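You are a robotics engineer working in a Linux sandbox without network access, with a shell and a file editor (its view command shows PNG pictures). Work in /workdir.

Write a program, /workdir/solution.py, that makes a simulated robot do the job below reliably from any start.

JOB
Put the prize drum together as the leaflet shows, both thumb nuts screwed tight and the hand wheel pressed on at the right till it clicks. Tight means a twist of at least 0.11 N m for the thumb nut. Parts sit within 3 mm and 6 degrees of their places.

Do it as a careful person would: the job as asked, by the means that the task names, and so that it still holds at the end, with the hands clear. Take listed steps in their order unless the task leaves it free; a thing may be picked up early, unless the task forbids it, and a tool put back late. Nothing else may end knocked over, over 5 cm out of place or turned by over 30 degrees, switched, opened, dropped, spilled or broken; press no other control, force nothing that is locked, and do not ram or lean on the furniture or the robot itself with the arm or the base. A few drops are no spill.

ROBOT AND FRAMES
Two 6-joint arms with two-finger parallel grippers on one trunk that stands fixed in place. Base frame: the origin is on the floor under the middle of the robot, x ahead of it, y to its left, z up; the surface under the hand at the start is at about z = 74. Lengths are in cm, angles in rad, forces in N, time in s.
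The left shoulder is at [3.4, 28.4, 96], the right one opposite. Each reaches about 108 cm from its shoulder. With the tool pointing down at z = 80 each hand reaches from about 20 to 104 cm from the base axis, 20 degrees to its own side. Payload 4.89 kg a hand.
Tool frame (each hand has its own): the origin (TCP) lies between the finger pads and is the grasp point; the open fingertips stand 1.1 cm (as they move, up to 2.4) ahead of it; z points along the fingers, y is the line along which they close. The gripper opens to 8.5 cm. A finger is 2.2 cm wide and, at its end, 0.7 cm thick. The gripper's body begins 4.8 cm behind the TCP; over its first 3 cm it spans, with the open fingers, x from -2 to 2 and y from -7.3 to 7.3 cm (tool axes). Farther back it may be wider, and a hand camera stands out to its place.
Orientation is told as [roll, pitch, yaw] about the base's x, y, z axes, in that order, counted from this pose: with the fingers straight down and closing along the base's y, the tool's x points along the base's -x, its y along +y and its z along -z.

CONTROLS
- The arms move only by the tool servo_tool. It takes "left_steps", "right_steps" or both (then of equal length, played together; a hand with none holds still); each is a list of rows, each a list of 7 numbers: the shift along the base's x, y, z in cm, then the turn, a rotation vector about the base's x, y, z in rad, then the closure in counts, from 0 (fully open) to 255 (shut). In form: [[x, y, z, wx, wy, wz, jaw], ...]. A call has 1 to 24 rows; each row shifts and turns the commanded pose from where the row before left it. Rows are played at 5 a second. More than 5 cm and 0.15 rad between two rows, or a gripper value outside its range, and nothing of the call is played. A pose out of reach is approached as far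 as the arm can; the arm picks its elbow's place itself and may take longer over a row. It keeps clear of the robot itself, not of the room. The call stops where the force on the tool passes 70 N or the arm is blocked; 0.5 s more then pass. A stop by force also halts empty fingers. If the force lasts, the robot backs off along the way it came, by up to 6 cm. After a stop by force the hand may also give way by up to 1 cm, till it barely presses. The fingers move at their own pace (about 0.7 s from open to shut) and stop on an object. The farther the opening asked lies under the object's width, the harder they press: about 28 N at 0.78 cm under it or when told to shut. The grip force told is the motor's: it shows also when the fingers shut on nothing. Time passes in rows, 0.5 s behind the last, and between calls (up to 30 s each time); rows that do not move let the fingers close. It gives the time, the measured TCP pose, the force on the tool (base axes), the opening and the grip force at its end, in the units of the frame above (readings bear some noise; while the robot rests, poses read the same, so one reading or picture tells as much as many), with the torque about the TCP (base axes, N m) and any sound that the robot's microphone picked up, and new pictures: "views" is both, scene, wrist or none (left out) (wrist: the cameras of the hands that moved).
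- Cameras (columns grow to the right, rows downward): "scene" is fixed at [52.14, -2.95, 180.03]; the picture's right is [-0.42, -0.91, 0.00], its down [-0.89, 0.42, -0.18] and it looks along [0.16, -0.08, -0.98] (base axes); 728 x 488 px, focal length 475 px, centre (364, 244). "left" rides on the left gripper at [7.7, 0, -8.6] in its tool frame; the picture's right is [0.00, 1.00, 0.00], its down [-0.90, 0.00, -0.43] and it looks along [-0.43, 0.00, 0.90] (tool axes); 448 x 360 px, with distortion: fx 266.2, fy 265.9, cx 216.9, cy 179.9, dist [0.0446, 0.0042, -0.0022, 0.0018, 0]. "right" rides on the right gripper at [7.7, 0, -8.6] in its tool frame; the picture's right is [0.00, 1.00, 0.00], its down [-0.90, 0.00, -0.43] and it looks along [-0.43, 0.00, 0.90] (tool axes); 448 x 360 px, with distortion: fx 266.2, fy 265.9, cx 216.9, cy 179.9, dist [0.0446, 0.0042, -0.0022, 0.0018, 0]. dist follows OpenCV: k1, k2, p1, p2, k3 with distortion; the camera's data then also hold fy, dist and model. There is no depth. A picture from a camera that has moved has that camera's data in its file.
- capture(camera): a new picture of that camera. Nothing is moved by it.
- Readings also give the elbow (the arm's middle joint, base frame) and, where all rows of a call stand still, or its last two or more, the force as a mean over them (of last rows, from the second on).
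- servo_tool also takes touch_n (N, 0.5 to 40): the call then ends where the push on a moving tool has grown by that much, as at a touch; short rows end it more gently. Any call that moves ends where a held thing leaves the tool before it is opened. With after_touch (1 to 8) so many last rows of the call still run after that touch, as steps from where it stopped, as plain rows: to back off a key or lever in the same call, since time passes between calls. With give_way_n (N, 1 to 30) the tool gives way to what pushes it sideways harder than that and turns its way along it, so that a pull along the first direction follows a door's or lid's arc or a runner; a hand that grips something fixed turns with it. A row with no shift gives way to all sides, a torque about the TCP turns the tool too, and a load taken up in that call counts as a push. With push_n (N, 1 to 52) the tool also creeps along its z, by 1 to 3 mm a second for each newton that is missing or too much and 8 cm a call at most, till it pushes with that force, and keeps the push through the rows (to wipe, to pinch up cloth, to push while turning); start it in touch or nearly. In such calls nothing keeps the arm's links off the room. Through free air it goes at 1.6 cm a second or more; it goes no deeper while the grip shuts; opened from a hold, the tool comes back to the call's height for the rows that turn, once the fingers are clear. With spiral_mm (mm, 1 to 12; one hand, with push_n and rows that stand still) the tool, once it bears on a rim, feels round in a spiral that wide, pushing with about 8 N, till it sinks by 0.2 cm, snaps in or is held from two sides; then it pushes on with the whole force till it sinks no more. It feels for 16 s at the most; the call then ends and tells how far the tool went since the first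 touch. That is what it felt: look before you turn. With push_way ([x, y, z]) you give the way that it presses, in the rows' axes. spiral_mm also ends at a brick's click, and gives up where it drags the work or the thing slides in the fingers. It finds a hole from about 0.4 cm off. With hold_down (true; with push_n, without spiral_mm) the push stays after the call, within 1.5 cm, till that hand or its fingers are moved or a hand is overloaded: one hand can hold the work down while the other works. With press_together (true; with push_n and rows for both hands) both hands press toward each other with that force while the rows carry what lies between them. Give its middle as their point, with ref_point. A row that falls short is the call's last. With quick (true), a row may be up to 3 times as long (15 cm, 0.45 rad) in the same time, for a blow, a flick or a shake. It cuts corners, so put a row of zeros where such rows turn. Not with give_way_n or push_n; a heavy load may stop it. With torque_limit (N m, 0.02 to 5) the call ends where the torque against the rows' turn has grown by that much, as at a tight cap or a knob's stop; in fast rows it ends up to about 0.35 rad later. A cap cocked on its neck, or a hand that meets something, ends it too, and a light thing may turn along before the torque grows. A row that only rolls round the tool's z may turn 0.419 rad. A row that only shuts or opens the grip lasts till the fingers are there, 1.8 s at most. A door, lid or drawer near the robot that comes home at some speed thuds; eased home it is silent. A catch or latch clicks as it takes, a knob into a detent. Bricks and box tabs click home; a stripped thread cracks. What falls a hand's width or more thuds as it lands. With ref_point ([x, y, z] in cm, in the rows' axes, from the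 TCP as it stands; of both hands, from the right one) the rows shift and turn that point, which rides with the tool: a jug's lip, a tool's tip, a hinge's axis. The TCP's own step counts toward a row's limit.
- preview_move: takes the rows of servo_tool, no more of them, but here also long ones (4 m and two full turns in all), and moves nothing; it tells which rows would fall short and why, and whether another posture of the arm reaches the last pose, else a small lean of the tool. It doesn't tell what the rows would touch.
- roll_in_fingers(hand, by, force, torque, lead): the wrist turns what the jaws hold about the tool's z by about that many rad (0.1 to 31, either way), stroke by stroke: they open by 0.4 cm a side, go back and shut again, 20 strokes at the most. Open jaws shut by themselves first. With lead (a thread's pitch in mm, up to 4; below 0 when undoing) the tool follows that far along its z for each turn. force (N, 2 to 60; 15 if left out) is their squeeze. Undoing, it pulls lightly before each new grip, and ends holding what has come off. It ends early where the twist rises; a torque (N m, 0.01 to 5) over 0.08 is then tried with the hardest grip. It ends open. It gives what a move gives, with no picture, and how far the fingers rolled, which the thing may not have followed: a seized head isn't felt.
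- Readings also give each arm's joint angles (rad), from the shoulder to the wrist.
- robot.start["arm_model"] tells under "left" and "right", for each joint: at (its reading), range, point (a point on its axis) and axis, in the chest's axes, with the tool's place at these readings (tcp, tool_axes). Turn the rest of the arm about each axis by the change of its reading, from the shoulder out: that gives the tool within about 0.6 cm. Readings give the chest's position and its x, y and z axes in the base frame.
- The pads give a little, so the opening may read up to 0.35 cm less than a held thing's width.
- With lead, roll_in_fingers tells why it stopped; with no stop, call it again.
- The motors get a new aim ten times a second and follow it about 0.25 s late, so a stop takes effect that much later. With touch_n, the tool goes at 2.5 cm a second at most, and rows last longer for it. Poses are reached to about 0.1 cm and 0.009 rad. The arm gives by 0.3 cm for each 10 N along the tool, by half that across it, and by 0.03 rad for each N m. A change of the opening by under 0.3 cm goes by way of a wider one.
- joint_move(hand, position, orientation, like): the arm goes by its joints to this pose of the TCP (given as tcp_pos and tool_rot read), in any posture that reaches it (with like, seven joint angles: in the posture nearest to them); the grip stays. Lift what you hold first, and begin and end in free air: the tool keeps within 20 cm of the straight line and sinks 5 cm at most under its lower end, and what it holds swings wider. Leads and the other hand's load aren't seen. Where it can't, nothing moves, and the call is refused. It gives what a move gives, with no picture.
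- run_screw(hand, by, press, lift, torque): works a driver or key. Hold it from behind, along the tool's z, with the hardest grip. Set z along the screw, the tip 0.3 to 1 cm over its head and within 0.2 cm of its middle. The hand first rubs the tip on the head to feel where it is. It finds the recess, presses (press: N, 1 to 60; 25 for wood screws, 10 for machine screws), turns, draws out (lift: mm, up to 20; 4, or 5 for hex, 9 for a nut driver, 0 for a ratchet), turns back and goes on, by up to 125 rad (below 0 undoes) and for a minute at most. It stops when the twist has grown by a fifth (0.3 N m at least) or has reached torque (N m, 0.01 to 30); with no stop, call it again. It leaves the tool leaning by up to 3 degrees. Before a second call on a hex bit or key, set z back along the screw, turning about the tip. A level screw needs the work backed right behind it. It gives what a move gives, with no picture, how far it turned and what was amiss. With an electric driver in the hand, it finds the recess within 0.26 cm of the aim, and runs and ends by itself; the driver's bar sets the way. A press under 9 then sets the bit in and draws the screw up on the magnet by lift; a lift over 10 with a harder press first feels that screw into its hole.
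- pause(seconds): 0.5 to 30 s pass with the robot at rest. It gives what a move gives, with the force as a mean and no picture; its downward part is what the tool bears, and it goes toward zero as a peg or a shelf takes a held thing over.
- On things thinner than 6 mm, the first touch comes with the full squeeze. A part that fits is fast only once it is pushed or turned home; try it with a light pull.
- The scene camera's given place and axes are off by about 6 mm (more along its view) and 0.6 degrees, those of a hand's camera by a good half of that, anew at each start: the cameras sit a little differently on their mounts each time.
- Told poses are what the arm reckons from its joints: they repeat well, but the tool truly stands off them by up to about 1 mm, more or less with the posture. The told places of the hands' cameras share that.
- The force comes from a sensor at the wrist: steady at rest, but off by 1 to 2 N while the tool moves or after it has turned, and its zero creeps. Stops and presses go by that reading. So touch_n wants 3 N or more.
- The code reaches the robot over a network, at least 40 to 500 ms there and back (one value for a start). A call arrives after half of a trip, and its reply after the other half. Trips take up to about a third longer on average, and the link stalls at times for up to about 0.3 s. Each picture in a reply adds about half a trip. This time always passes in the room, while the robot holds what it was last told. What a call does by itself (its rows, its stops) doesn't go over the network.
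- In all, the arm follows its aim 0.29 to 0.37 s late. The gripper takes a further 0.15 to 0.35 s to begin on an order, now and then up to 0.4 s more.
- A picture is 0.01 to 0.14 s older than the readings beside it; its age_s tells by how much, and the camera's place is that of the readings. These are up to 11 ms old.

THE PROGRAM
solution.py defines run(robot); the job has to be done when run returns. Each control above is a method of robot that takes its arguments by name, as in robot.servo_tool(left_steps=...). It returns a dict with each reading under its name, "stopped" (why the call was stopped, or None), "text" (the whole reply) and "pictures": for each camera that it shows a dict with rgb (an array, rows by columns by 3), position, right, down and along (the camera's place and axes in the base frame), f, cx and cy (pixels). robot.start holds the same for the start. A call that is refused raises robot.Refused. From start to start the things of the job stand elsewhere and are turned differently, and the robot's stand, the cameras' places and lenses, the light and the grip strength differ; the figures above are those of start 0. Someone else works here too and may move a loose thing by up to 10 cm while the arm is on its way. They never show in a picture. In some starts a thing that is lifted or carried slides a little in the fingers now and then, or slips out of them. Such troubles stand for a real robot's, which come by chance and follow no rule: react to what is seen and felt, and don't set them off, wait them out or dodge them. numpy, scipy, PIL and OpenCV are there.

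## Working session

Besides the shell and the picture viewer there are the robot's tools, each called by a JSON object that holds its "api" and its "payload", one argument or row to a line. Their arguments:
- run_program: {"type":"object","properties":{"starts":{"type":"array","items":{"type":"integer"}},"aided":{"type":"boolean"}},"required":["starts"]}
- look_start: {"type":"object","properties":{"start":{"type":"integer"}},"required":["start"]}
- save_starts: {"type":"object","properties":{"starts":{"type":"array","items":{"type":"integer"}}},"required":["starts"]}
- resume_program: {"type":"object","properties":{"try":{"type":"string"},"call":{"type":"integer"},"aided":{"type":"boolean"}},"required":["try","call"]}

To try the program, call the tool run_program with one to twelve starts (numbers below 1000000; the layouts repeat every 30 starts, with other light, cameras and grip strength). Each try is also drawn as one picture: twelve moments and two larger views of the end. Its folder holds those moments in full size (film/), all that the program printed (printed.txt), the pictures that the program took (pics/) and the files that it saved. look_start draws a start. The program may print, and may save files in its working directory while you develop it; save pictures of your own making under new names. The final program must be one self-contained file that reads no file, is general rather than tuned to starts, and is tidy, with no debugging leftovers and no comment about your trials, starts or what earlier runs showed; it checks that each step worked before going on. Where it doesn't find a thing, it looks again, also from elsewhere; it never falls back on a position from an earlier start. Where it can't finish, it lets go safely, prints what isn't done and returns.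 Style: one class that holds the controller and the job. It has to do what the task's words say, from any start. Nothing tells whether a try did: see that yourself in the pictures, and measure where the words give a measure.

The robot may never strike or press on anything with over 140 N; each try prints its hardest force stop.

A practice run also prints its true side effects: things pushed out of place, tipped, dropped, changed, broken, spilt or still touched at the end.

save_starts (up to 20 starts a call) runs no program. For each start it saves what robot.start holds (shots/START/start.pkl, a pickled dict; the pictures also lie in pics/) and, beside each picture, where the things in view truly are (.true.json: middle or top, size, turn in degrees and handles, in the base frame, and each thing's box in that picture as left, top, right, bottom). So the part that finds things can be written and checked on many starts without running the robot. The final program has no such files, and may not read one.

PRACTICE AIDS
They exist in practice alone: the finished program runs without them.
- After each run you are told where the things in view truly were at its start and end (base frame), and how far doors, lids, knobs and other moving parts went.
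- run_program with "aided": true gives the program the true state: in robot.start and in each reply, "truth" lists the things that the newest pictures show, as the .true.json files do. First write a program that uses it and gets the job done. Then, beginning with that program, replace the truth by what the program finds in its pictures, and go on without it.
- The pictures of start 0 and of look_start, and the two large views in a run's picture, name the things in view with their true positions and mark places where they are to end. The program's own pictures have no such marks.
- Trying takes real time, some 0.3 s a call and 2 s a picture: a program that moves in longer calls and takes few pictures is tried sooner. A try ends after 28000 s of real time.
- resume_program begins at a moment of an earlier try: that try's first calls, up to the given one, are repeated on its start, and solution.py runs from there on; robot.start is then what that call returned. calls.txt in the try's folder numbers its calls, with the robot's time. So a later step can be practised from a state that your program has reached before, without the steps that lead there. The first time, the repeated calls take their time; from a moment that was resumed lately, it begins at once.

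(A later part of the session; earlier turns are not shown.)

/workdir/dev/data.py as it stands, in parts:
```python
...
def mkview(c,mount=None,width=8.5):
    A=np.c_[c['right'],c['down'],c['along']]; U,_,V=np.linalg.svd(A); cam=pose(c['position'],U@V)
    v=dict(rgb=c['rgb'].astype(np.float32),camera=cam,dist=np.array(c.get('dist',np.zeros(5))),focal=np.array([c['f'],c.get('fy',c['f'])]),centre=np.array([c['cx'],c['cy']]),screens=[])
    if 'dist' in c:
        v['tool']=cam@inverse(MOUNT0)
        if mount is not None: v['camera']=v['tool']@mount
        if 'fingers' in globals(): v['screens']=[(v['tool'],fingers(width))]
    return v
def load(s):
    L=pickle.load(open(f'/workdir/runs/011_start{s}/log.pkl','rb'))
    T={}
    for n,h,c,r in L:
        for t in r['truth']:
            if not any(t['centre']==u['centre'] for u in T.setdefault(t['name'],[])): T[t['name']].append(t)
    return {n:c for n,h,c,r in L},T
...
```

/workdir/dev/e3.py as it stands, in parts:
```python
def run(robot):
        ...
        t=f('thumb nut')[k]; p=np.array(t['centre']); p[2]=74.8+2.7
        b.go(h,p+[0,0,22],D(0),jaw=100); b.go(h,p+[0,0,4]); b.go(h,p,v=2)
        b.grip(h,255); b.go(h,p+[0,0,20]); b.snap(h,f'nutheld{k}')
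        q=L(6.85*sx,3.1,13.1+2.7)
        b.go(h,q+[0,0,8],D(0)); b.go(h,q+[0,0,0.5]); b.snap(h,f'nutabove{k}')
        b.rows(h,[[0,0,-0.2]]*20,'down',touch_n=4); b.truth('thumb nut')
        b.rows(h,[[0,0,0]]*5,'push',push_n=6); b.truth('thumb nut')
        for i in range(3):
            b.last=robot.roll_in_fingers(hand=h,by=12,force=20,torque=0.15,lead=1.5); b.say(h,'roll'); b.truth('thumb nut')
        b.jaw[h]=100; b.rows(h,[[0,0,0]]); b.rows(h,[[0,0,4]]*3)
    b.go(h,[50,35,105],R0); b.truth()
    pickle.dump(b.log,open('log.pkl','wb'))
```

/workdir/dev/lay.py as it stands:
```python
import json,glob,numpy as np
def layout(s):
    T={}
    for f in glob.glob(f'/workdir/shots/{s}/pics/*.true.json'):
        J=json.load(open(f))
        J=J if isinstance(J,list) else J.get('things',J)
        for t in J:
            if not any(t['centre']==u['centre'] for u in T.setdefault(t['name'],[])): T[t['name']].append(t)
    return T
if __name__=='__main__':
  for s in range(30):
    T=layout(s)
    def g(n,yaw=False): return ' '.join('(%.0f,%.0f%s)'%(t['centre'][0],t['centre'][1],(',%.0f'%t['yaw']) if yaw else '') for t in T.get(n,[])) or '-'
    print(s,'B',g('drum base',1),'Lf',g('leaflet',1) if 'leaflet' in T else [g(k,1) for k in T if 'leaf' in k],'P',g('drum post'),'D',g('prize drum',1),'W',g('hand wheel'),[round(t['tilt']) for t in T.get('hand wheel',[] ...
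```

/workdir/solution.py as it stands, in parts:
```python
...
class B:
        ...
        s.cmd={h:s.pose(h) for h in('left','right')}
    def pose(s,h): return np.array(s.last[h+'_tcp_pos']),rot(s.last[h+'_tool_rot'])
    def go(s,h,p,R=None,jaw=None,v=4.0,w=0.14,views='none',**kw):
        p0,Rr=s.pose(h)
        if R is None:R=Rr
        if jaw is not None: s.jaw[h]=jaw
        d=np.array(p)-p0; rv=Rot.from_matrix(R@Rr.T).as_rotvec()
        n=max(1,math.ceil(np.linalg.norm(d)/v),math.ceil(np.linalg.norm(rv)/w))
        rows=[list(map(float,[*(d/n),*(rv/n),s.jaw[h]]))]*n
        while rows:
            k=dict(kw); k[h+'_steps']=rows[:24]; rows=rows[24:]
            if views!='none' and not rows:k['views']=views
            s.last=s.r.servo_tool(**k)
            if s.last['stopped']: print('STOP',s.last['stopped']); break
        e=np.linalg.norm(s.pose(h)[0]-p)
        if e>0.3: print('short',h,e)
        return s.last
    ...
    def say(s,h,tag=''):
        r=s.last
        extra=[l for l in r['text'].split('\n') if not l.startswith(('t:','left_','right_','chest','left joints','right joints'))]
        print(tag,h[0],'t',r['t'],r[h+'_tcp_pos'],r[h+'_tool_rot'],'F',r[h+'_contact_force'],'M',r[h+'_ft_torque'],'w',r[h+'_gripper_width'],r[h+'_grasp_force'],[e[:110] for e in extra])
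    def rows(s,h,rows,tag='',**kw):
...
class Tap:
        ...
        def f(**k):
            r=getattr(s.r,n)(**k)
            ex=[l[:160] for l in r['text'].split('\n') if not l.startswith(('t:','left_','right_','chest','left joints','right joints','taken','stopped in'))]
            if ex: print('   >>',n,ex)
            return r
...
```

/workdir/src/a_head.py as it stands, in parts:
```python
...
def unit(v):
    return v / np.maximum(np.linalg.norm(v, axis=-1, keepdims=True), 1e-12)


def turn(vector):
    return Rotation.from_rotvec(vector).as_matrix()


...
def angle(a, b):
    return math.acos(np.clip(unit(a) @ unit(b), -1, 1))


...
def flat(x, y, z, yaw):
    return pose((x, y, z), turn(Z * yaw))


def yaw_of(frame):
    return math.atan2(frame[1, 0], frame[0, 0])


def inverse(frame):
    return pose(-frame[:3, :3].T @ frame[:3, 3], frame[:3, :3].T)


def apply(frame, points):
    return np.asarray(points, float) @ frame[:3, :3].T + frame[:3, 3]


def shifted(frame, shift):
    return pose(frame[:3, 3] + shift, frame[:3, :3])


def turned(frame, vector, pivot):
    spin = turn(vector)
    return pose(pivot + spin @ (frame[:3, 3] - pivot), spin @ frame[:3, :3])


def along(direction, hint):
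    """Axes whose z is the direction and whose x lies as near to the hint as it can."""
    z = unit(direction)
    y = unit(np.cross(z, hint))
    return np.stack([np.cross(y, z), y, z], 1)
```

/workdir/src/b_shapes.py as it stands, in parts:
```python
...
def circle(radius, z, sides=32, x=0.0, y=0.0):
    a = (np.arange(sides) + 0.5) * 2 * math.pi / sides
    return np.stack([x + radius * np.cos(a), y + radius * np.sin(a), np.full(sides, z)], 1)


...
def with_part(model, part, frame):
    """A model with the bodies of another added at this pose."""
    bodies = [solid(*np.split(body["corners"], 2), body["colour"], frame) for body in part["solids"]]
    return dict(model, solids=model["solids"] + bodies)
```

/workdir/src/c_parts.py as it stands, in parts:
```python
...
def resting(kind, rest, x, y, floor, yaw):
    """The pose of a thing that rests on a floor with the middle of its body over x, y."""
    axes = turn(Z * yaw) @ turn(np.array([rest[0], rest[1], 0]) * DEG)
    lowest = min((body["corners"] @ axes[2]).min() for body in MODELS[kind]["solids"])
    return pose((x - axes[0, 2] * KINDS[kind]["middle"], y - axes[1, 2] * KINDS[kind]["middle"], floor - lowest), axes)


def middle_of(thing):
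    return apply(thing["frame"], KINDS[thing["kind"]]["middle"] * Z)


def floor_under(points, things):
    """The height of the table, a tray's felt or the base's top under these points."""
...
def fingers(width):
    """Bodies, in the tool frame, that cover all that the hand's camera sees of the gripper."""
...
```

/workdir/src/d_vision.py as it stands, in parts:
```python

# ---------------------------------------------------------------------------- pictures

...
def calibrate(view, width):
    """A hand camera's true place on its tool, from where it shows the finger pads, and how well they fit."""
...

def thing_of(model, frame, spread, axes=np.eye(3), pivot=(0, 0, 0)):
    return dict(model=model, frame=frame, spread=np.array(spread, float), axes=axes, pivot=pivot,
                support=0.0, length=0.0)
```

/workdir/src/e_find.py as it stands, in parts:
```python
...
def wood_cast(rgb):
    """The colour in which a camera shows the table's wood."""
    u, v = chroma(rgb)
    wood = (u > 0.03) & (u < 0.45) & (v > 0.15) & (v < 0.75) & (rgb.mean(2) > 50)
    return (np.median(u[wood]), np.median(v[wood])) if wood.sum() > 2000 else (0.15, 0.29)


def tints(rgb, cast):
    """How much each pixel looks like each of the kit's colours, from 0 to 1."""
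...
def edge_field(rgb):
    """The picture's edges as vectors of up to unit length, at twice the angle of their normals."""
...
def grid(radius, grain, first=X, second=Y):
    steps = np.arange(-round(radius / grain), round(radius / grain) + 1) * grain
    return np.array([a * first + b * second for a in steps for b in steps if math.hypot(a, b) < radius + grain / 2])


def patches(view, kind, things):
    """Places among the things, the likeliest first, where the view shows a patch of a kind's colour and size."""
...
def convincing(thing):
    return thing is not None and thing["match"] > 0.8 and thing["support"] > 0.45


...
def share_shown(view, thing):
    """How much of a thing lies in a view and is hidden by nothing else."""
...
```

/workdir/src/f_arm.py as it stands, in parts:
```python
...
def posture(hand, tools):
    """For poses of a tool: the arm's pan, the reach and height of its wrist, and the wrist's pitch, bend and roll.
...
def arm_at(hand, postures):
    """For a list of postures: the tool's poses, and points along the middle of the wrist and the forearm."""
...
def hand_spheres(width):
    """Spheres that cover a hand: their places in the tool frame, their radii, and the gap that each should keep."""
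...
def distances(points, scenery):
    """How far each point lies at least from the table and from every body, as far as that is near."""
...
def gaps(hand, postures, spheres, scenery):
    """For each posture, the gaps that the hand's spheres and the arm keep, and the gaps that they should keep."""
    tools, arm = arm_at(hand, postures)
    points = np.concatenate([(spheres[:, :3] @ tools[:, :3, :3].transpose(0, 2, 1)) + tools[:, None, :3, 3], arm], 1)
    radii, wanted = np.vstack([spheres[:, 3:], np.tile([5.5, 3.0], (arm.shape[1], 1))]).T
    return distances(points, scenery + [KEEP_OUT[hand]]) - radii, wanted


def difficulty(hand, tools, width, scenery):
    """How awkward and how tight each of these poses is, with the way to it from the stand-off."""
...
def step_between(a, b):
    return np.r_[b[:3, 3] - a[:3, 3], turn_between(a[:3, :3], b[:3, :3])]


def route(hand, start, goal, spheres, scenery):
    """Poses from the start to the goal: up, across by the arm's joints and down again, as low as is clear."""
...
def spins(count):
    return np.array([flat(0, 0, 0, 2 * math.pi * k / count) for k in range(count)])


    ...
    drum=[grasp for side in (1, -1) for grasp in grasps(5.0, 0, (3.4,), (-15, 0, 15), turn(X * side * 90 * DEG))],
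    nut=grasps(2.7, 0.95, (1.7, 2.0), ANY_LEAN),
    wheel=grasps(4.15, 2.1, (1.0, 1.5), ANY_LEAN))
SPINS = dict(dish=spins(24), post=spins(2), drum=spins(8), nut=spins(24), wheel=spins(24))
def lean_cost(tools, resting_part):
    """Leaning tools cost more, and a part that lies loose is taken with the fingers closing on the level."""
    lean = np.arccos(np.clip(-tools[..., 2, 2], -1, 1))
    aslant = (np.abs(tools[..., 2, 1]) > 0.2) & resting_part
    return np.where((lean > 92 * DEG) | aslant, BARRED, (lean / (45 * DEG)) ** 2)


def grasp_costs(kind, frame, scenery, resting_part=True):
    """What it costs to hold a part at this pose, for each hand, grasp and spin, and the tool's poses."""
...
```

```bash
cd /workdir; cat > src/g_job.py <<'E'


# ---------------------------------------------------------------------------- the job

class DrumAssembly:
    """Holds the robot, what it knows of the things on the table, and the job.

    A step that goes wrong raises RuntimeError and is begun anew; a thing that is nowhere to be found
    raises LookupError and ends the job.
    """

    def __init__(self, robot):
        self.robot = robot
        self.readings = robot.start
        self.heard = []
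        self.jaws = dict.fromkeys(HANDS, 0)
        self.mounts = {hand: [] for hand in HANDS}
        self.casts = {name: wood_cast(picture["rgb"].astype(np.float32))
                      for name, picture in robot.start["pictures"].items()}
        self.models = dict(MODELS)
        self.expected = {kind: KINDS[kind]["count"] for kind in KINDS}
        self.things = []
        self.load = None
        self.done = []

    # ------------------------------------------------------------------ moving

    def call(self, control, **arguments):
        """Uses one of the robot's controls and tells why it stopped early, if it did."""
        try:
            self.readings = getattr(self.robot, control)(**arguments)
        except self.robot.Refused as refusal:
            raise RuntimeError(f"the robot refused a move: {refusal}")
        self.heard += [line for line in self.readings["text"].splitlines() if line.startswith("heard")]
        if self.load and abs(self.width(self.load["hand"]) - self.load["width"]) > 0.7:
            kind, self.load = self.load["kind"], None
            raise RuntimeError(f"the {kind} is no longer between the fingers")
        return self.readings["stopped"]

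    def tool(self, hand):
        axes = Rotation.from_euler("xyz", self.readings[hand + "_tool_rot"]).as_matrix() @ DOWN
        return pose(self.readings[hand + "_tcp_pos"], axes)

    def width(self, hand):
        return self.readings[hand + "_gripper_width"]

    def is_at(self, hand, goal, shift, twist):
        step = step_between(self.tool(hand), goal)
        return np.linalg.norm(step[:3]) < shift and np.linalg.norm(step[3:]) < twist

    def play(self, hand, steps, **options):
        """Plays shifts and turns of a hand and tells why they were stopped, if they were."""
        rows = [[*map(float, step), self.jaws[hand]] for step in steps]
        for first in range(0, len(rows), 24):
            stopped = self.call("servo_tool", **{hand + "_steps": rows[first:first + 24]}, **options)
            if stopped:
                return stopped
        return None

    def follow(self, hand, path, pace, **options):
        """Moves a hand through these poses by at most this many cm a row."""
        steps = []
        for a, b in zip([self.tool(hand), *path], path):
            step = step_between(a, b)
            count = math.ceil(max(np.linalg.norm(step[:3]) / pace, np.linalg.norm(step[3:]) / 0.14, 1e-9))
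            steps += [step / count] * count
        return self.play(hand, steps, **options)

    def move(self, hand, goal, pace=2.0):
        """Moves a hand straight to a pose through free air."""
        for _ in range(3):
            if self.is_at(hand, goal, 0.035, 0.005):
                return
            if self.follow(hand, [goal], pace):
                raise RuntimeError(f"the {hand} hand was stopped on its way")
        if not self.is_at(hand, goal, 0.6, 0.06):
            raise RuntimeError(f"the {hand} hand fell short of its aim")

    def travel(self, hand, goal):
        """Moves a hand to a pose over whatever lies between, with the other hand parked."""
        for other in HANDS:
            if other != hand and goal is not PARKED[hand]:
                self.park(other)
        spheres = hand_spheres(self.width(hand))
        if self.load and self.load["hand"] == hand:
            corners = np.vstack([body["corners"] for body in MODELS[self.load["kind"]]["solids"]])
            corners = apply(self.load["held"], corners[::1 + len(corners) // 60])
            spheres = np.vstack([spheres, np.hstack([corners, np.tile([0, 1], (len(corners), 1))])])
        if not self.is_at(hand, goal, 1.5, 0.15):
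            if self.follow(hand, route(hand, self.tool(hand), goal, spheres, self.scenery())[1:], 4.0):
                raise RuntimeError(f"the {hand} hand was stopped on its way")
        self.move(hand, goal)

    def park(self, hand):
        if not self.is_at(hand, PARKED[hand], 2.0, 0.2):
            self.travel(hand, PARKED[hand])

    def set_jaws(self, hand, width):
        counts = int(np.clip((OPEN - width) * 30, 0, 255))
        if counts != self.jaws[hand]:
            self.jaws[hand] = counts
            self.play(hand, np.zeros((1, 6)))

    def withdraw(self, hand):
        """Draws an empty hand back along its fingers and opens it wide."""
        self.move(hand, self.tool(hand) @ pose(-STAND_OFF * Z))
        self.set_jaws(hand, OPEN)

    # ------------------------------------------------------------------ seeing

    def known(self, kind):
        return [thing for thing in self.things if thing["kind"] == kind]

    def scenery(self, without=None):
        return [(thing["frame"], thing["model"]["solids"]) for thing in self.things if thing is not without]

    def screened(self, view, without=None):
        return dict(view, screens=view["screens"] + self.scenery(without))

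    def view_of(self, camera, reply):
        """A picture with its camera's pose and lens, its colours and its edges."""
        picture = reply["pictures"][camera]
        rgb = picture["rgb"].astype(np.float32)
        view = dict(tints(rgb, self.casts[camera]), rgb=rgb, edges=edge_field(rgb), screens=[],
                    camera=pose(picture["position"], along(np.array(picture["along"]), np.array(picture["right"]))),
                    focal=np.array([picture["f"], picture.get("fy", picture["f"])]),
                    centre=np.array([picture["cx"], picture["cy"]]), dist=np.array(picture.get("dist", np.zeros(5))))
        if camera in HANDS:
            tool, width = self.tool(camera), self.width(camera)
            view.update(tool=tool, camera=tool @ CAMERA_MOUNT, screens=[(tool, fingers(width))])
            if width > OPEN - 0.1 and len(self.mounts[camera]) < 12:
                self.mounts[camera].append(calibrate(view, width))
            view["camera"] = tool @ likeliest_mount(self.mounts[camera])
        return view

    def look(self, hand):
        self.play(hand, np.zeros((2, 6)), views="wrist")
        return self.view_of(hand, self.readings)

    def look_down(self, place, distance=38.0):
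        """A picture of a place on the table from the hand that can best take it, or None if neither can."""
        tools = np.array([pose(place, turn(Z * yaw * DEG) @ turn(Y * lean * DEG) @ DOWN)
                          @ pose(distance * unit(np.array([0.33, 0, -0.94])) - CAMERA_MOUNT[:3, 3])
                          for yaw in range(0, 360, 15) for lean in (15, 0, -15)])
        costs = np.array([difficulty(hand, tools, OPEN, self.scenery()) + np.tile([0, 0.2, 1], 24)
                          + 0.01 * np.linalg.norm(PARKED[hand][:3, 3] - place) for hand in HANDS])
        k, best = np.unravel_index(costs.argmin(), costs.shape)
        if costs[k, best] >= BARRED:
            return None
        self.travel(HANDS[k], tools[best])
        return self.look(HANDS[k])

    def leads(self, view, kind, before):
        """Where to search a view for a kind of thing: a place, its floor, a radius and the ways it may rest."""
        rests, radius = KINDS[kind]["rests"], KINDS[kind]["search"]
        for thing in before:
            if share_shown(view, thing) > 0.4:
                yield middle_of(thing), thing["floor"], min(radius, 3), rests
        if kind == "post":
            for rack, hole in itertools.product(self.known("rack"), RACK_HOLES):
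                yield apply(rack["frame"], hole), FELT, 1.0, rests[:1]
        floors = [thing for thing in self.things if kind in PARTS + ("rack",)]
        for place in patches(view, kind, floors):
            yield place, float(floor_under(place, floors)), radius, rests

    def survey(self, view, kinds):
        """Brings what is known of these kinds of things up to date with a view."""
        for kind in (kind for kind in kinds if self.expected[kind]):
            before = self.known(kind)
            self.things = [thing for thing in self.things if thing["kind"] != kind]
            scene, found, size = self.screened(view), [], KINDS[kind]["radius"]

            def apart(place, others):
                return all(np.linalg.norm((place - middle_of(other))[:2]) > 1.5 * size for other in others)

            for place, floor, radius, rests in self.leads(scene, kind, before):
                if len(found) < self.expected[kind] + 2 * (kind == "leaflet") and (kind == "leaflet" or apart(place, found)):
                    thing = recognise(scene, kind, self.models[kind], place, floor, radius, rests)
                    if convincing(thing) and share_shown(scene, thing) > 0.4:
                        found.append(dict(thing, floor=floor, view=view["camera"]))
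            found.sort(key=lambda thing: -thing["merit"])
            unseen = [thing for thing in before if share_shown(scene, thing) < 0.75]
            kept = []
            for thing in found + unseen:
                if len(kept) < self.expected[kind] and apart(middle_of(thing), kept):
                    kept.append(thing)
            self.things += kept

    def take_stock(self):
        """Finds the things in the scene picture, then looks closer at the trays and the base."""
        for hand in HANDS:
            self.park(hand)
        self.survey(self.view_of("scene", self.robot.capture(camera="scene")), KINDS)
        for thing in sorted(self.known("tray") + self.known("base"), key=lambda thing: thing["frame"][1, 3]):
            self.inspect(thing["frame"][:3, 3])

    def inspect(self, place):
        view = self.look_down(place)
        if view:
            self.survey(view, list(KINDS)[1:])

    def find(self, kind):
        """The things of a kind; if any is missing, the whole table is searched for it."""
        if len(self.known(kind)) < self.expected[kind]:
            self.take_stock()
        for y, x in itertools.product((-55, -30, -5, 25), (55, 85)):
            if not self.known(kind):
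                self.inspect(np.array([x, y, TABLE]))
        if not self.known(kind):
            raise LookupError(f"no {kind} is to be seen on the table")
        return self.known(kind)

    def measure_base(self, view):
        """Fits the base, with what is on it, to a close view."""
        base = self.find("base")[0]
        trials = [turned(base["frame"], Z * yaw * DEG, base["frame"][:3, 3]) for yaw in (-2, 0, 2)]
        start = thing_of(base["model"], base["frame"], (0.5, 0.5, 0.05, 0.003, 0.003, 0.03))
        seen = refind(self.screened(view, base), start, trials, grid(1.2, 0.15), 0.15)
        if seen["support"] < 0.4:
            raise RuntimeError("the base is not where it was")
        base["frame"] = flat(*seen["frame"][:2, 3], TABLE, yaw_of(seen["frame"]))
        return seen["frame"]

    def measure_load(self, view):
        """Fits the held part to a view: it may have slid between the fingers or turned about them."""
        tool, kind = view["tool"], self.load["kind"]
        frame, (x, y, z) = tool @ self.load["held"], tool[:3, :3].T
        trials = [turned(frame, y * tilt * DEG, tool[:3, 3] + z) for tilt in range(-30, 31, 3)]
        start = thing_of(MODELS[kind], frame, (0.2, 0.05, 0.05, 0.004, 0.02, 0.004), tool[:3, :3],
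                         apply(inverse(self.load["held"]), Z))
        seen = refind(self.screened(view), start, trials, grid(1.5, 0.15, x, z), 0.15)
        if seen["support"] < 0.4:
            raise RuntimeError(f"the {kind} does not sit as it should between the fingers")
        self.load["held"] = inverse(tool) @ seen["frame"]
        view["screens"] = view["screens"] + [(seen["frame"], MODELS[kind]["solids"])]

    # ------------------------------------------------------------------ planning

    def free_spots(self, kind, scenery):
        """Poses at which a part can be put down, well clear of other things, between the trays' middles."""
        ends = [thing["frame"][:2, 3] for thing in self.known("tray") + self.known("base")]
        points = np.array([[*(a + (b - a) * share), 0] for a, b in itertools.combinations_with_replacement(ends, 2)
                           for share in np.linspace(0, 1, 9)])
        points = (points[:, None] + grid(9, 3)).reshape(-1, 3)
        floors = floor_under(points, self.known("tray"))
        size = dict(post=7.0, drum=9.0).get(kind, 3.5)
        ring = np.vstack([circle(radius, 0.55, 24) for radius in np.arange(0, size, 0.5)])
        room = distances(points[:, None] + floors[:, None, None] * Z + ring, scenery).min(1)
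        wide = distances(points + (floors[:, None] + 9) * Z, scenery)
        chosen = []
        for k in np.argsort(-wide, kind="stable"):
            if room[k] > 0.5 and len(chosen) < 12 and all(np.linalg.norm(points[k] - points[j]) > 10 for j in chosen):
                chosen.append(k)
        return [dict(kind=kind, model=MODELS[kind], floor=floors[k], rest=rest,
                     frame=resting(kind, rest, *points[k, :2], floors[k], yaw * DEG))
                for k in chosen for rest in KINDS[kind]["rests"][:1 if kind == "drum" else 2]
                for yaw in (range(0, 360, 30) if len(rest[2]) > 1 else [0])]

    def plan(self, thing, goal):
        """The cheapest way to bring a part to its goal: its cost, the hand, the width held and the tool's pose.

        With them comes the spot where the part must be put down and taken anew, or None.
        """
        kind, scenery = thing["kind"], self.scenery(thing)
        taking, tools = grasp_costs(kind, thing["frame"], scenery)
        for k, hand in enumerate(HANDS):
            now = self.tool(hand)
            taking[k] += (0.02 * np.linalg.norm(tools[..., :3, 3] - now[:3, 3], axis=-1).clip(0, 40)
                          + 0.2 * np.linalg.norm(tools[..., :3, :3] - now[:3, :3], axis=(-1, -2)).clip(0, 1))
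        direct = grasp_costs(kind, goal, scenery, resting_part=False)[0].min(2)
        onward, spots, by_spot = direct, [], None
        if (taking.min(2) + direct).min() > 7:
            spots = self.free_spots(kind, scenery)
        if spots:
            there = np.array([grasp_costs(kind, spot["frame"], scenery)[0].min(2) for spot in spots])
            for _ in range(2):
                by_spot = there + (there + onward).min((1, 2), keepdims=True) + 3
                onward = np.minimum(direct, by_spot.min(0))
        total = taking + onward[..., None]
        k, grasp, spin = np.unravel_index(total.argmin(), total.shape)
        spot = None if onward[k, grasp] == direct[k, grasp] else spots[by_spot[:, k, grasp].argmin()]
        return dict(cost=total.min(), thing=thing, hand=HANDS[k], width=GRASPS[kind][grasp][0],
                    tool=tools[k, grasp, spin], spot=spot)

    def placing_pose(self, frame):
        """The tool's pose that best brings the held part to this pose, or to one that looks the same."""
        hand, kind = self.load["hand"], self.load["kind"]
        tools = frame @ SPINS[kind] @ inverse(self.load["held"])
        costs = (lean_cost(tools, False) + difficulty(hand, tools, self.load["width"] + SLACK, self.scenery())
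                 + 0.2 * np.linalg.norm(tools[:, :3, :3] - self.tool(hand)[:3, :3], axis=(1, 2)).clip(0, 1))
        if costs.min() >= BARRED:
            raise RuntimeError(f"the {kind} cannot be put there as it is held")
        return tools[costs.argmin()]

    # ------------------------------------------------------------------ handling

    def pick_up(self, kind, place):
        """Takes a loose part that is meant for this place on the base; gives the spot of a stop on the way."""
        view = None
        for _ in range(6):
            goal = self.find("base")[0]["frame"] @ place
            plan = min((self.plan(thing, goal) for thing in self.find(kind)), key=lambda plan: plan["cost"])
            if plan["cost"] >= BARRED:
                raise RuntimeError(f"the {kind} lies where no hand can take it")
            thing, hand, tool = plan["thing"], plan["hand"], plan["tool"]
            stand_off = tool @ pose(-STAND_OFF * Z)
            if view and thing.get("view") is view["camera"] and self.is_at(hand, stand_off, 1.5, 0.3):
                break
            self.travel(hand, stand_off)
            view = self.look(hand)
            self.survey(view, PARTS)
        else:
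            raise RuntimeError(f"the {kind} does not stay in one place")
        self.set_jaws(hand, plan["width"] + SLACK)
        self.move(hand, stand_off)
        self.things = [other for other in self.things if other is not thing]
        if self.follow(hand, [tool], 0.4, touch_n=5):
            raise RuntimeError(f"the fingers met something on their way to the {kind}")
        self.move(hand, tool)
        self.set_jaws(hand, 0)
        held = inverse(self.tool(hand)) @ thing["frame"]
        self.load = dict(kind=kind, hand=hand, width=plan["width"], held=held)
        self.move(hand, shifted(self.tool(hand), 4 * Z), 0.8)
        return plan["spot"]

    def let_go(self):
        """Opens the fingers and draws the hand back; gives the pose at which the part was left."""
        load, self.load = self.load, None
        frame = self.tool(load["hand"]) @ load["held"]
        self.set_jaws(load["hand"], load["width"] + SLACK)
        self.withdraw(load["hand"])
        return frame

    def put_down(self, spot):
        hand = self.load["hand"]
        self.travel(hand, shifted(self.placing_pose(spot["frame"]), 3 * Z))
        self.measure_load(self.look(hand))
        tool = self.placing_pose(spot["frame"])
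        self.move(hand, shifted(tool, 2 * Z))
        self.follow(hand, [shifted(tool, -0.8 * Z)], 0.12, touch_n=3)
        self.let_go()
        self.things.append(spot)

    def line_up(self, place, way_out, depth):
        """Holds the part beside its place and measures both; gives the tool's pose with the part home, and the way out."""
        hand, base, measured = self.load["hand"], self.find("base")[0]["frame"], False
        for _ in range(4):
            tool, out = self.placing_pose(base @ place), base[:3, :3] @ way_out
            aside = tool[:3, 0] - (tool[:3, 0] @ out) * out
            lookout = shifted(tool, (depth + 1.5) * out - 2.5 * aside)
            if measured and self.is_at(hand, lookout, 1.0, 0.1):
                return tool, out
            self.travel(hand, lookout)
            view = self.look(hand)
            self.measure_load(view)
            base, measured = self.measure_base(view), True
        raise RuntimeError(f"the {self.load['kind']} does not stay in line with its place")

    def push_home(self, tool, out, depth):
        """Tries once to push the held part in till the tool is at this pose; tells whether it went home."""
        hand, clicks = self.load["hand"], self.load["kind"] == "wheel"
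        self.move(hand, shifted(tool, (depth + 0.5) * out))
        self.heard, before = [], depth + 0.2
        for _ in range(4):
            self.follow(hand, [shifted(tool, -0.3 * out)], 0.05 if clicks else 0.08, touch_n=3 if clicks else 4)
            gap = (self.tool(hand) - tool)[:3, 3] @ out
            if any("snap" in sound for sound in self.heard) if clicks else gap < min(0.35 * depth, 0.3):
                return True
            if gap > before - 0.05:
                break
            before = gap
        self.move(hand, shifted(self.tool(hand), (depth + 0.5 - gap) * out), 0.5)
        return False

    def insert(self, place, way_out, depth):
        """Brings the held part to its place on the base, feeling round for it if it misses."""
        for radius in (0.0, 0.12, 0.22):
            tool, out = self.line_up(place, way_out, depth)
            ring = circle(radius, 0, 6) @ along(out, tool[:3, 1]).T if radius else np.zeros((1, 3))
            if any(self.push_home(shifted(tool, offset), out, depth) for offset in ring):
                return
        raise RuntimeError(f"the {self.load['kind']} does not go into its place")

    def confirm(self, view, kind, place):
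        """Checks in a view that a part sits at its place on the base."""
        goal = self.find("base")[0]["frame"] @ place
        goal = self.measure_base(dict(view, screens=view["screens"] + [(goal, MODELS[kind]["solids"])])) @ place
        start = thing_of(MODELS[kind], goal, (0.2, 0.2, 0.2, 0.03, 0.03, 0.2), goal[:3, :3], KINDS[kind]["middle"] * Z)
        trials = [goal @ spin for spin in (spins(72)[:9] if kind == "drum" else [np.eye(4)])]
        seen = refind(self.screened(view), start, trials, grid(0.45, 0.15), 0.15)
        offset = np.linalg.norm(apply(seen["frame"] - goal, KINDS[kind]["middle"] * Z))
        if seen["support"] < 0.4 or offset > 0.4 or angle(seen["frame"][:3, 2], goal[:3, 2]) > 6 * DEG:
            raise RuntimeError(f"the {kind} does not sit in its place")

    def tighten(self, place):
        """Screws down the nut that sits on a stud at this place."""
        frame, scenery = self.find("base")[0]["frame"] @ place, self.scenery()
        tools = frame @ SPINS["nut"] @ GRASPS["nut"][0][1]
        tools = np.array([frame @ spin @ pose(2.7 * Z, DOWN) for spin in SPINS["nut"]])
        costs = np.array([sum(difficulty(hand, tools @ flat(0, 0, 0, roll), 2.7 + SLACK, scenery) for roll in (0, 1.3, 2.6))
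                          + np.linalg.norm(self.tool(hand)[:3, 3] - frame[:3, 3]) / 10 for hand in HANDS])
        k, spin = np.unravel_index(costs.argmin(), costs.shape)
        if costs[k, spin] >= BARRED:
            raise RuntimeError("no hand can turn the nut")
        hand, tool = HANDS[k], tools[spin]
        self.travel(hand, tool @ pose(-STAND_OFF * Z))
        self.set_jaws(hand, 2.7 + SLACK)
        if self.follow(hand, [tool], 0.4, touch_n=5):
            raise RuntimeError("the fingers met something on their way to the nut")
        self.move(hand, tool)
        tight = False
        for _ in range(4):
            if not tight:
                self.call("roll_in_fingers", hand=hand, by=12, force=20, torque=0.16, lead=1.5)
                tight = "rose to the torque" in self.readings["text"]
        self.jaws[hand] = -1
        self.set_jaws(hand, 2.7 + SLACK)
        self.withdraw(hand)
        if not tight:
            raise RuntimeError("the nut does not come tight")
        return hand

    # ------------------------------------------------------------------ the steps

    def mount(self, kind, place, way_out, depth):
        """Does one step of the leaflet."""
        for _ in range(4):
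            spot = self.pick_up(kind, place)
            if spot is None:
                break
            self.put_down(spot)
        else:
            raise RuntimeError(f"no grasp brings the {kind} to its place")
        hand = self.load["hand"]
        self.insert(place, way_out, depth)
        self.let_go()
        self.confirm(self.look(hand), kind, place)
        if kind == "nut":
            hand, place = self.tighten(place), shifted(place, -NUT_RUN * Z)
            self.confirm(self.look(hand), kind, place)
        self.expected[kind] -= 1
        self.models["base"] = self.find("base")[0]["model"] = with_part(self.models["base"], MODELS[kind], place)

    def free_hands(self):
        """Puts down what is held, and opens and withdraws the hands."""
        if self.load:
            for spot in sorted(self.free_spots(self.load["kind"], self.scenery()), key=lambda spot: 0):
                try:
                    self.put_down(spot)
                    break
                except RuntimeError:
                    pass
        for hand in HANDS:
            if self.jaws[hand]:
                self.set_jaws(hand, self.width(hand) + SLACK)
                self.withdraw(hand)

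    def run(self):
        for hand in HANDS:
            self.view_of(hand, self.robot.start)
        self.take_stock()
        for name, *step in STEPS:
            for _ in range(4):
                try:
                    self.mount(*step)
                    self.done.append(name)
                    break
                except RuntimeError as trouble:
                    print(f"Trouble with {name}: {trouble}.")
                    self.free_hands()
                    self.take_stock()
            else:
                break
        for hand in HANDS:
            self.park(hand)
        print("Not done:", [name for name, *_ in STEPS if name not in self.done])


def run(robot):
    DrumAssembly(robot).run()
E
python - <<'E'
p='/workdir/src/d_vision.py'; s=open(p).read()
s=s.replace('''def thing_of(''','''def likeliest_mount(estimates):
    """Of several (mount, support), the mount that lies nearest to the well-supported others."""
    places = np.array([mount[:3, 3] for mount, _ in estimates])
    weights = np.array([support for _, support in estimates]) ** 4
    spread = np.linalg.norm(places[:, None] - places, axis=2).clip(0, 0.2) @ weights
    return estimates[spread.argmin()][0]


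def thing_of(''')
s=s.replace('\n\n\n\ndef fit','\n\n\ndef fit')
open(p,'w').write(s)
E
cat > dev/debug.py <<'E'


# ======================= development hooks (never in the final file)
import pickle, time, traceback
np.set_printoptions(suppress=True, precision=2, linewidth=200)
LOG = open("log.txt", "w"); VIEWS = []; NV = [0]
def say(*a): print(*a, file=LOG, flush=True)
def fr(f): return "(%.2f %.2f %.2f | z %s yaw %.1f)" % (*f[:3, 3], np.round(f[:3, 2], 3), yaw_of(f) / DEG)
def wrap(name, before=None, after=None):
    old = getattr(DrumAssembly, name)
    def new(self, *a, **k):
        if before: before(self, *a, **k)
        try: r = old(self, *a, **k)
        except (RuntimeError, LookupError) as e:
            if not getattr(e, "told", 0): say("!!", name, e); e.told = 1
            raise
        if after: after(self, r, *a, **k)
        return r
    setattr(DrumAssembly, name, new)
NC = [0]
def after_call(s, r, control, **k):
    NC[0] += 1
    t = s.readings["text"]
    ex = [l[:110] for l in t.split("\n") if not l.startswith(("t:", "left_", "right_", "chest", "left joints", "right joints", "taken", "picture", "left:", "right:"))]
    h = "left" if "left_steps" in k or k.get("hand") == "left" else "right"
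    if ex or "touch_n" in k or "push_n" in k:
        say("    call", NC[0], "t", s.readings["t"], h[0], {a: b for a, b in k.items() if "steps" not in a}, s.readings[h + "_tcp_pos"], "F", s.readings[h + "_contact_force"], "w", s.width(h), ex)
wrap("call", after=after_call)
def after_view(s, v, camera, reply):
    NV[0] += 1; v["n"] = NV[0]
    if camera == "scene": NC[0] += 1
    VIEWS.append(dict({k: v[k] for k in ("camera", "focal", "centre", "dist", "screens", "tool", "n") if k in v}, rgb=v["rgb"].astype(np.uint8), name=camera, cast=s.casts[camera],
                      things=[dict(t) for t in s.things], load=s.load and dict(s.load), truth=reply.get("truth"), expected=dict(s.expected), models=dict(s.models)))
    say("view", NV[0], camera, "call", NC[0], "t", s.readings["t"], fr(v["tool"]) if "tool" in v else "", ("mount", np.round(s.mounts[camera][-1][0][:3, 3], 2), round(s.mounts[camera][-1][1], 2)) if camera in HANDS and s.width(camera) > 8.4 else "")
    if reply.get("truth"): say("   truth", [(t["name"][-5:], t["centre"], t["yaw"], t["tilt"]) for t in reply["truth"] if "tray" not in t["name"] and "leaf" not in t["name"]])
wrap("view_of", after=after_view)
def after_survey(s, r, v, kinds):
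    say("   things", "; ".join("%s%s %s r%d y%.0f m%.2f s%.2f" % (t["kind"], "*" if t.get("view") is v["camera"] else "", np.round(middle_of(t), 2), t["rest"][0] + t["rest"][1], yaw_of(t["frame"]) / DEG, t.get("match", 0), t.get("support", 0)) for t in s.things if t.get("view") is v["camera"] or t["kind"] in PARTS))
wrap("survey", after=after_survey)
wrap("plan", after=lambda s, p, *a: say("  plan", p["thing"]["kind"], "%.1f" % p["cost"], p["hand"], p["width"], fr(p["tool"]), "spot", p["spot"] and (fr(p["spot"]["frame"]), p["spot"]["rest"][:2])))
wrap("mount", before=lambda s, kind, *a: say("=== mount", kind, "call", NC[0], "t", s.readings["t"], "cpu %.0f" % time.process_time()))
wrap("push_home", after=lambda s, r, tool, out, depth: say("  push", r, fr(tool), "err", np.round((s.tool(s.load["hand"]) - tool)[:3, 3], 2)))
for n in ("move", "travel", "pick_up", "insert", "line_up", "confirm", "measure_load", "measure_base", "tighten", "placing_pose", "find"): wrap(n)
_refind = refind
def refind(view, thing, *a):
    r = _refind(view, thing, *a)
    d = step_between(thing["frame"], r["frame"]); d[:3] = apply(r["frame"] - thing["frame"], thing["pivot"])
    say("   refind n%d" % len(thing["model"]["solids"]), fr(r["frame"]), "moved", np.round(d[:3] @ thing["axes"], 2), np.round(d[3:] @ thing["axes"] / DEG, 1), "m%.2f s%.2f L%.0f" % (r["match"], r["support"], r["length"]))
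    VIEWS[-1].setdefault("fits", []).append((r["model"], r["frame"], view["screens"]))
    return r
_recognise = recognise
def recognise(view, kind, model, place, floor, radius, rests):
    r = _recognise(view, kind, model, place, floor, radius, rests)
    if r and not convincing(r) and r["match"] > 0.6: say("     rejected", kind, np.round(middle_of(r), 1), "r%d m%.2f s%.2f" % (r["rest"][0] + r["rest"][1], r["match"], r["support"]))
    return r
_run = run
def run(robot):
    try: _run(robot)
    except Exception: say(traceback.format_exc()); print(traceback.format_exc()[-600:])
    finally:
        say("end cpu %.0f" % time.process_time()); pickle.dump(VIEWS, open("views.pkl", "wb"))
E
cat > build.sh <<'E'
#!/bin/bash
cd /workdir
if [ "$1" = final ]; then cat src/[a-g]_*.py > solution.py; else cat src/[a-g]_*.py dev/debug.py > solution.py; fi
python -m py_compile solution.py && wc -l solution.py
E
chmod +x build.sh; ./build.sh
cat > dev/t6.py <<'E'
import sys; sys.path.insert(0,'/workdir/dev')
import glob,pickle,time
exec(''.join(open(f).read() for f in sorted(glob.glob('/workdir/src/[a-g]_*.py'))))
from lay import layout
np.set_printoptions(suppress=True,linewidth=200,precision=2)
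class R: pass
def fr(f): return "(%.0f %.0f %.0f z%s)" % (*f[:3, 3], np.round(f[:3, 2], 2))
def world(s):
    r=R(); r.start=pickle.load(open(f'/workdir/shots/{s}/start.pkl','rb')); J=DrumAssembly(r); T=layout(s)
    def add(kind,frame,rest=0): J.things.append(dict(kind=kind,frame=frame,model=MODELS[kind],floor=74,rest=KINDS[kind]['rests'][rest]))
    tp=lambda t,z:flat(t['centre'][0],t['centre'][1],z,t['yaw']*DEG)
    b=T['drum base'][0]; add('base',tp(b,74))
    for n in('drum post tray','drum wheel tray'): add('tray',tp(T[n][0],74))
    add('rack',tp(T['drum post tray'][0],74)@flat(5.5,2,0.8,90*DEG))
    L=T.get('prize drum leaflet'); add('leaflet',tp(L[0],74) if L else flat(b['centre'][0]+25,b['centre'][1],74,-90*DEG))
    for t in T['drum post']: add('post',tp(t,74.8))
    t=T['prize drum'][0]; a=(t['yaw']-244)*DEG; d=np.array([np.cos(a),np.sin(a),0]); add('drum',pose(np.array(t['centre'])-1.15*d,along(d,Z)))
    for k,n in(('nut','thumb nut'),('dish','catch dish'),('wheel','hand wheel')):
        for t in T[n]:
            c=np.array(t['centre']); r=int(t['tilt']>30); add(k,resting(k,KINDS[k]['rests'][r],c[0],c[1],float(floor_under(c,J.things)),(t['yaw']*DEG if r else 0)),r)
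    return J
if __name__=='__main__':
  for s in map(int,sys.argv[1:]) if sys.argv[1:] else range(30):
    J=world(s); t0=time.time(); out=f'{s}: '
    for h in HANDS:
        q=posture(h,J.tool(h)[None]); assert np.abs(arm_at(h,q)[0][0]-J.tool(h)).max()<1e-6
    for name,kind,place,way,depth in STEPS:
        base=J.known('base')[0]
        for i in range(4):
            p=min((J.plan(t,base['frame']@place) for t in J.known(kind)),key=lambda p:p['cost'])
            out+=f"{kind[0]}:{p['hand'][0]}{p['cost']:.1f}/{math.acos(-p['tool'][2,2])/DEG:.0f} "
            J.things=[t for t in J.things if t is not p['thing']]
            if p['spot'] is None or p['cost']>=BARRED: break
            out+=f"via r{p['spot']['rest'][0]}{p['spot']['frame'][:2,3].round()} "; J.things.append(p['spot'])
        base['model']=with_part(base['model'],MODELS[kind],place)
    print(out,round(time.time()-t0,1),flush=True)
E
python dev/t6.py
```

```text
1313 solution.pyTraceback (most recent call last):
  File "/workdir/dev/t6.py", line 30, in <module>
    p=min((J.plan(t,base['frame']@place) for t in J.known(kind)),key=lambda p:p['cost'])
  File "/workdir/dev/t6.py", line 30, in <genexpr>
    p=min((J.plan(t,base['frame']@place) for t in J.known(kind)),key=lambda p:p['cost'])
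           ~~~~~~^^^^^^^^^^^^^^^^^^^^^^^
  File "<string>", line 1055, in plan
IndexError: index 33 is out of bounds for axis 1 with size 24
```

```bash
cd /workdir; sed -i 's/tool=tools\[k, grasp, spin\]/tool=tools[grasp, spin]/' src/g_job.py; wc -l src/*.py; timeout 550 python dev/t6.py
```

```text
   74 src/a_head.py
   52 src/b_shapes.py
  116 src/c_parts.py
  190 src/d_vision.py
  147 src/e_find.py
  193 src/f_arm.py
  480 src/g_job.py
 1252 total
0: d:l1.3/0 p:r0.8/0 p:l0.8/0 d:r0.7/0 n:r2.6/0 n:l1000.8/0 w:r1.4/3  3.2
1: d:r1.1/0 p:r0.9/0 p:l0.5/0 d:r0.7/0 n:r1.5/0 n:l0.9/0 w:r3.0/45  0.5Traceback (most recent call last):
  File "/workdir/dev/t6.py", line 31, in <module>
    out+=f"{kind[0]}:{p['hand'][0]}{p['cost']:.1f}/{math.acos(-p['tool'][2,2])/DEG:.0f} "
                                                    ~~~~~~~~~^^^^^^^^^^^^^^^^^
ValueError: math domain error
```

```bash
cd /workdir; sed -i 's/math.acos(-p\[.tool.\]\[2,2\])/angle(p["tool"][:3,2],-Z)/' dev/t6.py; sed -i "s/angle(p\[\"tool\"\]/angle(p['tool']/" dev/t6.py; cat > /tmp/a.py <<'E'
import sys; sys.path.insert(0,'/workdir/dev')
from t6 import *
J=world(0)
for t in J.things: print(t['kind'],t['frame'][:3,3])
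for t in J.known('nut'):
    c,tools=grasp_costs('nut',t['frame'],J.scenery(t)); print(c.min((1,2)))
    tl=tools[23]
    q=posture('left',tl); k,w=gaps('left',q,hand_spheres(4.3),J.scenery(t)); print((k/w).min(1),(k/w).argmin(1))
E
python /tmp/a.py
```

```text
base [ 72.6 -17.1  74. ]
tray [73.7 12.3 74. ]
tray [ 76.9 -47.5  74. ]
rack [75.31  6.67 74.8 ]
leaflet [ 97.6 -17.1  74. ]
post [70.9  6.9 74.8]
post [79.9  6.4 74.8]
drum [ 81.44 -47.05  79.6 ]
nut [84.8 21.4 74.8]
nut [78.4 10.7 74.8]
dish [69.6 22.  74.8]
wheel [ 59.4  -52.76  74.85]
[1000. 1000.]
[-0.06 -0.06 -0.06 -0.06 -0.06 -0.06 -0.06 -0.06 -0.06 -0.06 -0.06 -0.06 -0.06 -0.06 -0.06 -0.06 -0.06 -0.06 -0.06 -0.06 -0.06 -0.06 -0.06 -0.06] [0 0 0 0 8 8 7 7 8 7 7 7 7 8 9 2 1 0 0 1 0 0 1 0]
[   0.85 1000.  ]
[-0.88 -1.33 -1.4  -0.81 -0.58 -0.05 -0.05 -0.24 -0.58 -0.58 -0.58 -0.58 -0.88 -1.33 -1.33 -0.81 -0.58 -0.05 -0.05 -0.24 -0.58 -0.58 -0.58 -0.58] [13 13 17 13  9 15 15  2  2  1  0  0  6  6  6  6  0 15 15  7  7  7  7  7]
```

```bash
cd /workdir; sed -i 's/nut=grasps(2.7, 0.95, (1.7, 2.0), ANY_LEAN)/nut=grasps(2.7, 0.95, (1.7, 2.0, 2.35), ANY_LEAN)/; s/wheel=grasps(4.15, 2.1, (1.0, 1.5), ANY_LEAN)/wheel=grasps(4.15, 2.1, (1.0, 1.4, 1.75), ANY_LEAN)/' src/f_arm.py; timeout 550 python dev/t6.py
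```

```text
0: d:l1.3/0 p:r0.8/0 p:l0.8/0 d:r0.7/0 n:r2.4/15 n:l2.3/0 w:r1.4/3  0.6
1: d:r1.1/0 p:r0.9/0 p:l0.5/0 d:r0.7/0 n:r1.5/0 n:l0.9/0 w:r3.0/45  0.6
2: d:l1.1/0 p:l0.6/0 p:l0.8/0 d:r3.9/0 via r90[ 63. -47.] d:r1.0/0 n:l1.0/0 n:l1.8/15 w:r3.7/30  1.4
3: d:r1.2/0 p:l0.6/0 p:r0.9/0 d:r1.7/0 n:l1.2/0 n:r1.7/0 w:r3.0/45  0.7
4: d:l1.1/0 p:r0.6/0 p:r0.6/0 d:r0.9/0 n:l1.1/0 n:l1.2/0 w:l4.3/45  0.7
5: d:l1.0/0 p:l0.7/0 p:l0.8/0 d:r0.8/0 n:l1.2/0 n:l1.4/0 w:r3.0/45  0.7
6: d:l0.9/0 p:l0.5/0 p:l0.9/15 d:r0.9/0 n:l0.9/0 n:l1.6/15 w:r2.9/45  0.7
7: d:l1.2/0 p:l0.8/0 p:r0.8/0 d:r0.9/0 n:l1.1/0 n:l1.1/0 w:r3.0/45  0.7
8: d:r1000.9/0 p:l0.5/0 p:l0.6/0 d:r0.9/0 n:l0.9/0 n:l1.9/15 w:r3.1/60  2.5Traceback (most recent call last):
  File "/workdir/dev/t6.py", line 24, in <module>
    J=world(s); t0=time.time(); out=f'{s}: '
  File "/workdir/dev/t6.py", line 13, in world
    for n in('drum post tray','drum wheel tray'): add('tray',tp(T[n][0],74))
                                                                ~^^^
KeyError: 'drum wheel tray'
```

```bash
cd /workdir; sed -i "s/b\['centre'\]\[0\]+25/b['centre'][0]+30/; s/for n in('drum post tray','drum wheel tray'): add('tray',tp(T\[n\]\[0\],74))/for n in('drum post tray','drum wheel tray'): add('tray',tp(T[n][0],74) if n in T else flat(T['prize drum'][0]['centre'][0]-4,T['prize drum'][0]['centre'][1],74,-90*DEG))/" dev/t6.py; timeout 550 python dev/t6.py $(seq 8 29); ./build.sh
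```

```text
8: d:r1.1/0 p:l0.5/0 p:l0.6/0 d:r0.9/0 n:l0.9/0 n:l1.9/15 w:r3.1/60  0.8
9: d:l0.9/0 p:l0.7/0 p:r0.8/0 d:r1.1/0 n:r1.2/0 n:l1.9/15 w:r1.3/18  0.8
10: d:r1.2/0 p:r0.8/0 p:l0.6/0 d:r0.7/0 n:l1.9/15 n:l0.9/0 w:r5.3/30 via r57[59.  0.] w:r1.5/18  2.7
11: d:r1.0/0 p:l0.5/0 p:l0.5/0 d:r3.2/0 n:l1.5/0 n:l2.4/0 w:r3.2/45  0.7
12: d:l1.5/15 p:r1.0/0 p:l0.8/0 d:r0.9/0 n:r2.3/15 n:l2.7/30 w:r3.2/45  0.6
13: d:l1.0/0 p:l0.7/0 p:l0.8/0 d:r2.5/0 n:l1.2/0 n:l1.6/0 w:r4.2/45  0.7
14: d:l1.3/0 p:r0.9/0 p:l0.8/0 d:r0.6/0 n:l2.0/15 n:l1.5/0 w:r3.0/45  0.6
15: d:l1.4/15 p:r0.7/0 p:r0.8/0 d:r1.1/0 n:l1.4/0 n:r1.5/0 w:r5.0/75  0.6
16: d:l1.1/0 p:l0.7/0 p:l0.8/0 d:r0.9/0 n:l1.7/0 n:l1.9/0 w:r5.6/30 via r57[ 69. -22.] w:l1.7/18  2.7
17: d:r1.2/0 p:l0.9/15 p:l0.6/0 d:r0.8/0 n:l1.7/15 n:l1.1/0 w:r6.3/15 via r57[ 64. -32.] w:r1.5/18  3.1
18: d:r1.2/0 p:r0.8/0 p:r1.2/15 d:r0.9/0 n:r1.2/0 n:r1.2/0 w:r3.0/45  0.6
19: d:r0.9/0 p:r1.6/15 p:l1.1/15 d:r0.9/15 n:l3.0/30 n:l1.9/15 w:r3.0/45  0.5
20: d:l1.2/0 p:l0.6/0 p:l0.7/0 d:r0.9/0 n:l1.1/0 n:l1.1/0 w:r5.4/30 via r57[ 59. -33.] w:r1.5/33  2.8
21: d:l1.3/0 p:l0.4/0 p:l0.5/0 d:r2.3/0 n:l1.0/0 n:r1.8/0 w:r3.0/45  0.8
22: d:l1.0/0 p:l0.7/0 p:l0.8/0 d:r0.6/0 n:l1.0/0 n:l1.1/0 w:r3.8/45  0.7
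23: d:r1.1/0 p:r1.0/0 p:r1.3/15 d:r0.9/0 n:r2.0/15 n:l2.3/15 w:r4.1/45  0.5
24: d:r0.9/0 p:l0.5/0 p:r1.3/15 d:r0.8/0 n:l1.1/0 n:l2.7/30 w:r2.8/45  0.6
25: d:r1.0/0 p:l0.7/0 p:l1.1/0 d:r2.5/0 n:l1.2/0 n:r1.2/0 w:l3.5/45  0.7
26: d:r1.1/0 p:r1.0/0 p:l0.8/15 d:r0.7/0 n:r2.0/15 n:l1.8/15 w:r3.1/45  0.6
27: d:l1.0/0 p:l0.7/0 p:l0.8/0 d:r0.9/0 n:l1.2/0 n:l1.4/0 w:r5.0/60  0.7
28: d:l1.1/0 p:l0.7/0 p:l0.7/0 d:r0.8/0 n:l1.1/0 n:l1.8/0 w:r4.1/60  0.7
29: d:l1.0/0 p:l0.7/0 p:l0.8/0 d:r1.0/0 n:l1.2/0 n:l1.1/0 w:r6.0/60  0.7
1313 solution.py
```

{"api": "run_program", "payload": {
  "starts": [1],
  "aided": true
}}

```text
start 1: the program ran to its end; ended at 647 s after 277 calls; force stops 0; side effects: none; picture: runs/013_start1/film.png
truly, at the start (base frame, cm): drum base middle [73.4, -10.3, 75.4], turned -87.0 degrees; drum post middle [61.4, 19.6, 80.9], turned 0.0 degrees; drum post middle [70.4, 19.6, 80.9], turned 0.0 degrees; prize drum middle [68.1, -37.2, 79.6], turned 152.0 degrees; catch dish middle [70.2, 7.1, 75.1], turned 17.0 degrees; thumb nut middle [63.3, 31.3, 75.7], turned -136.0 degrees; thumb nut middle [60.5, 25.5, 75.7], turned 119.0 degrees; hand wheel middle [59.7, -30.7, 76.2], turned -141.0 degrees; drum post tray middle [63.9, 25.1, 75.2], turned -90.0 degrees; drum wheel tray middle [63.7, -36.1, 74.7], turned -96.0 degrees
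truly, at the end (base frame, cm): drum base middle [73.4, -10.3, 75.4], turned -87.0 degrees; drum post middle [61.4, 19.6, 80.9], turned 0.0 degrees; drum post middle [76.8, -16.9, 80.9], turned 93.0 degrees; prize drum middle [68.1, -37.2, 79.6], turned 152.0 degrees; catch dish middle [68.2, -10.6, 77.3], turned 19.0 degrees; thumb nut middle [63.3, 31.3, 75.7], turned -136.0 degrees; thumb nut middle [60.5, 25.5, 75.7], turned 119.0 degrees; hand wheel middle [59.7, -30.7, 76.2], turned -141.0 degrees; drum post tray middle [63.9, 25.1, 75.2], turned -90.0 degrees; prize drum leaflet middle [97.9, -5.7, 87.3], turned -99.0 degrees; drum wheel tray middle [63.7, -36.1, 74.7], turned -96.0 degrees
= self.pick_up(kind, place)
  File "solution.py", line 1265, in new
    try: r = old(self, *a, **k)
             ~~~^^^^^^^^^^^^^^^
  File "solution.py", line 1074, in pick_up
    plan = min((self.plan(thing, goal) for thing in self.find(kind)), key=lambda plan: plan["cost"])
                                                    ~~~~~~~~~^^^^^^
  File "solution.py", line 1265, in new
    try: r = old(self, *a, **k)
             ~~~^^^^^^^^^^^^^^^
  File "solution.py", line 982, in find
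    raise LookupError(f"no {kind} is to be seen on the table")
LookupError: no post is to be seen on the table
```

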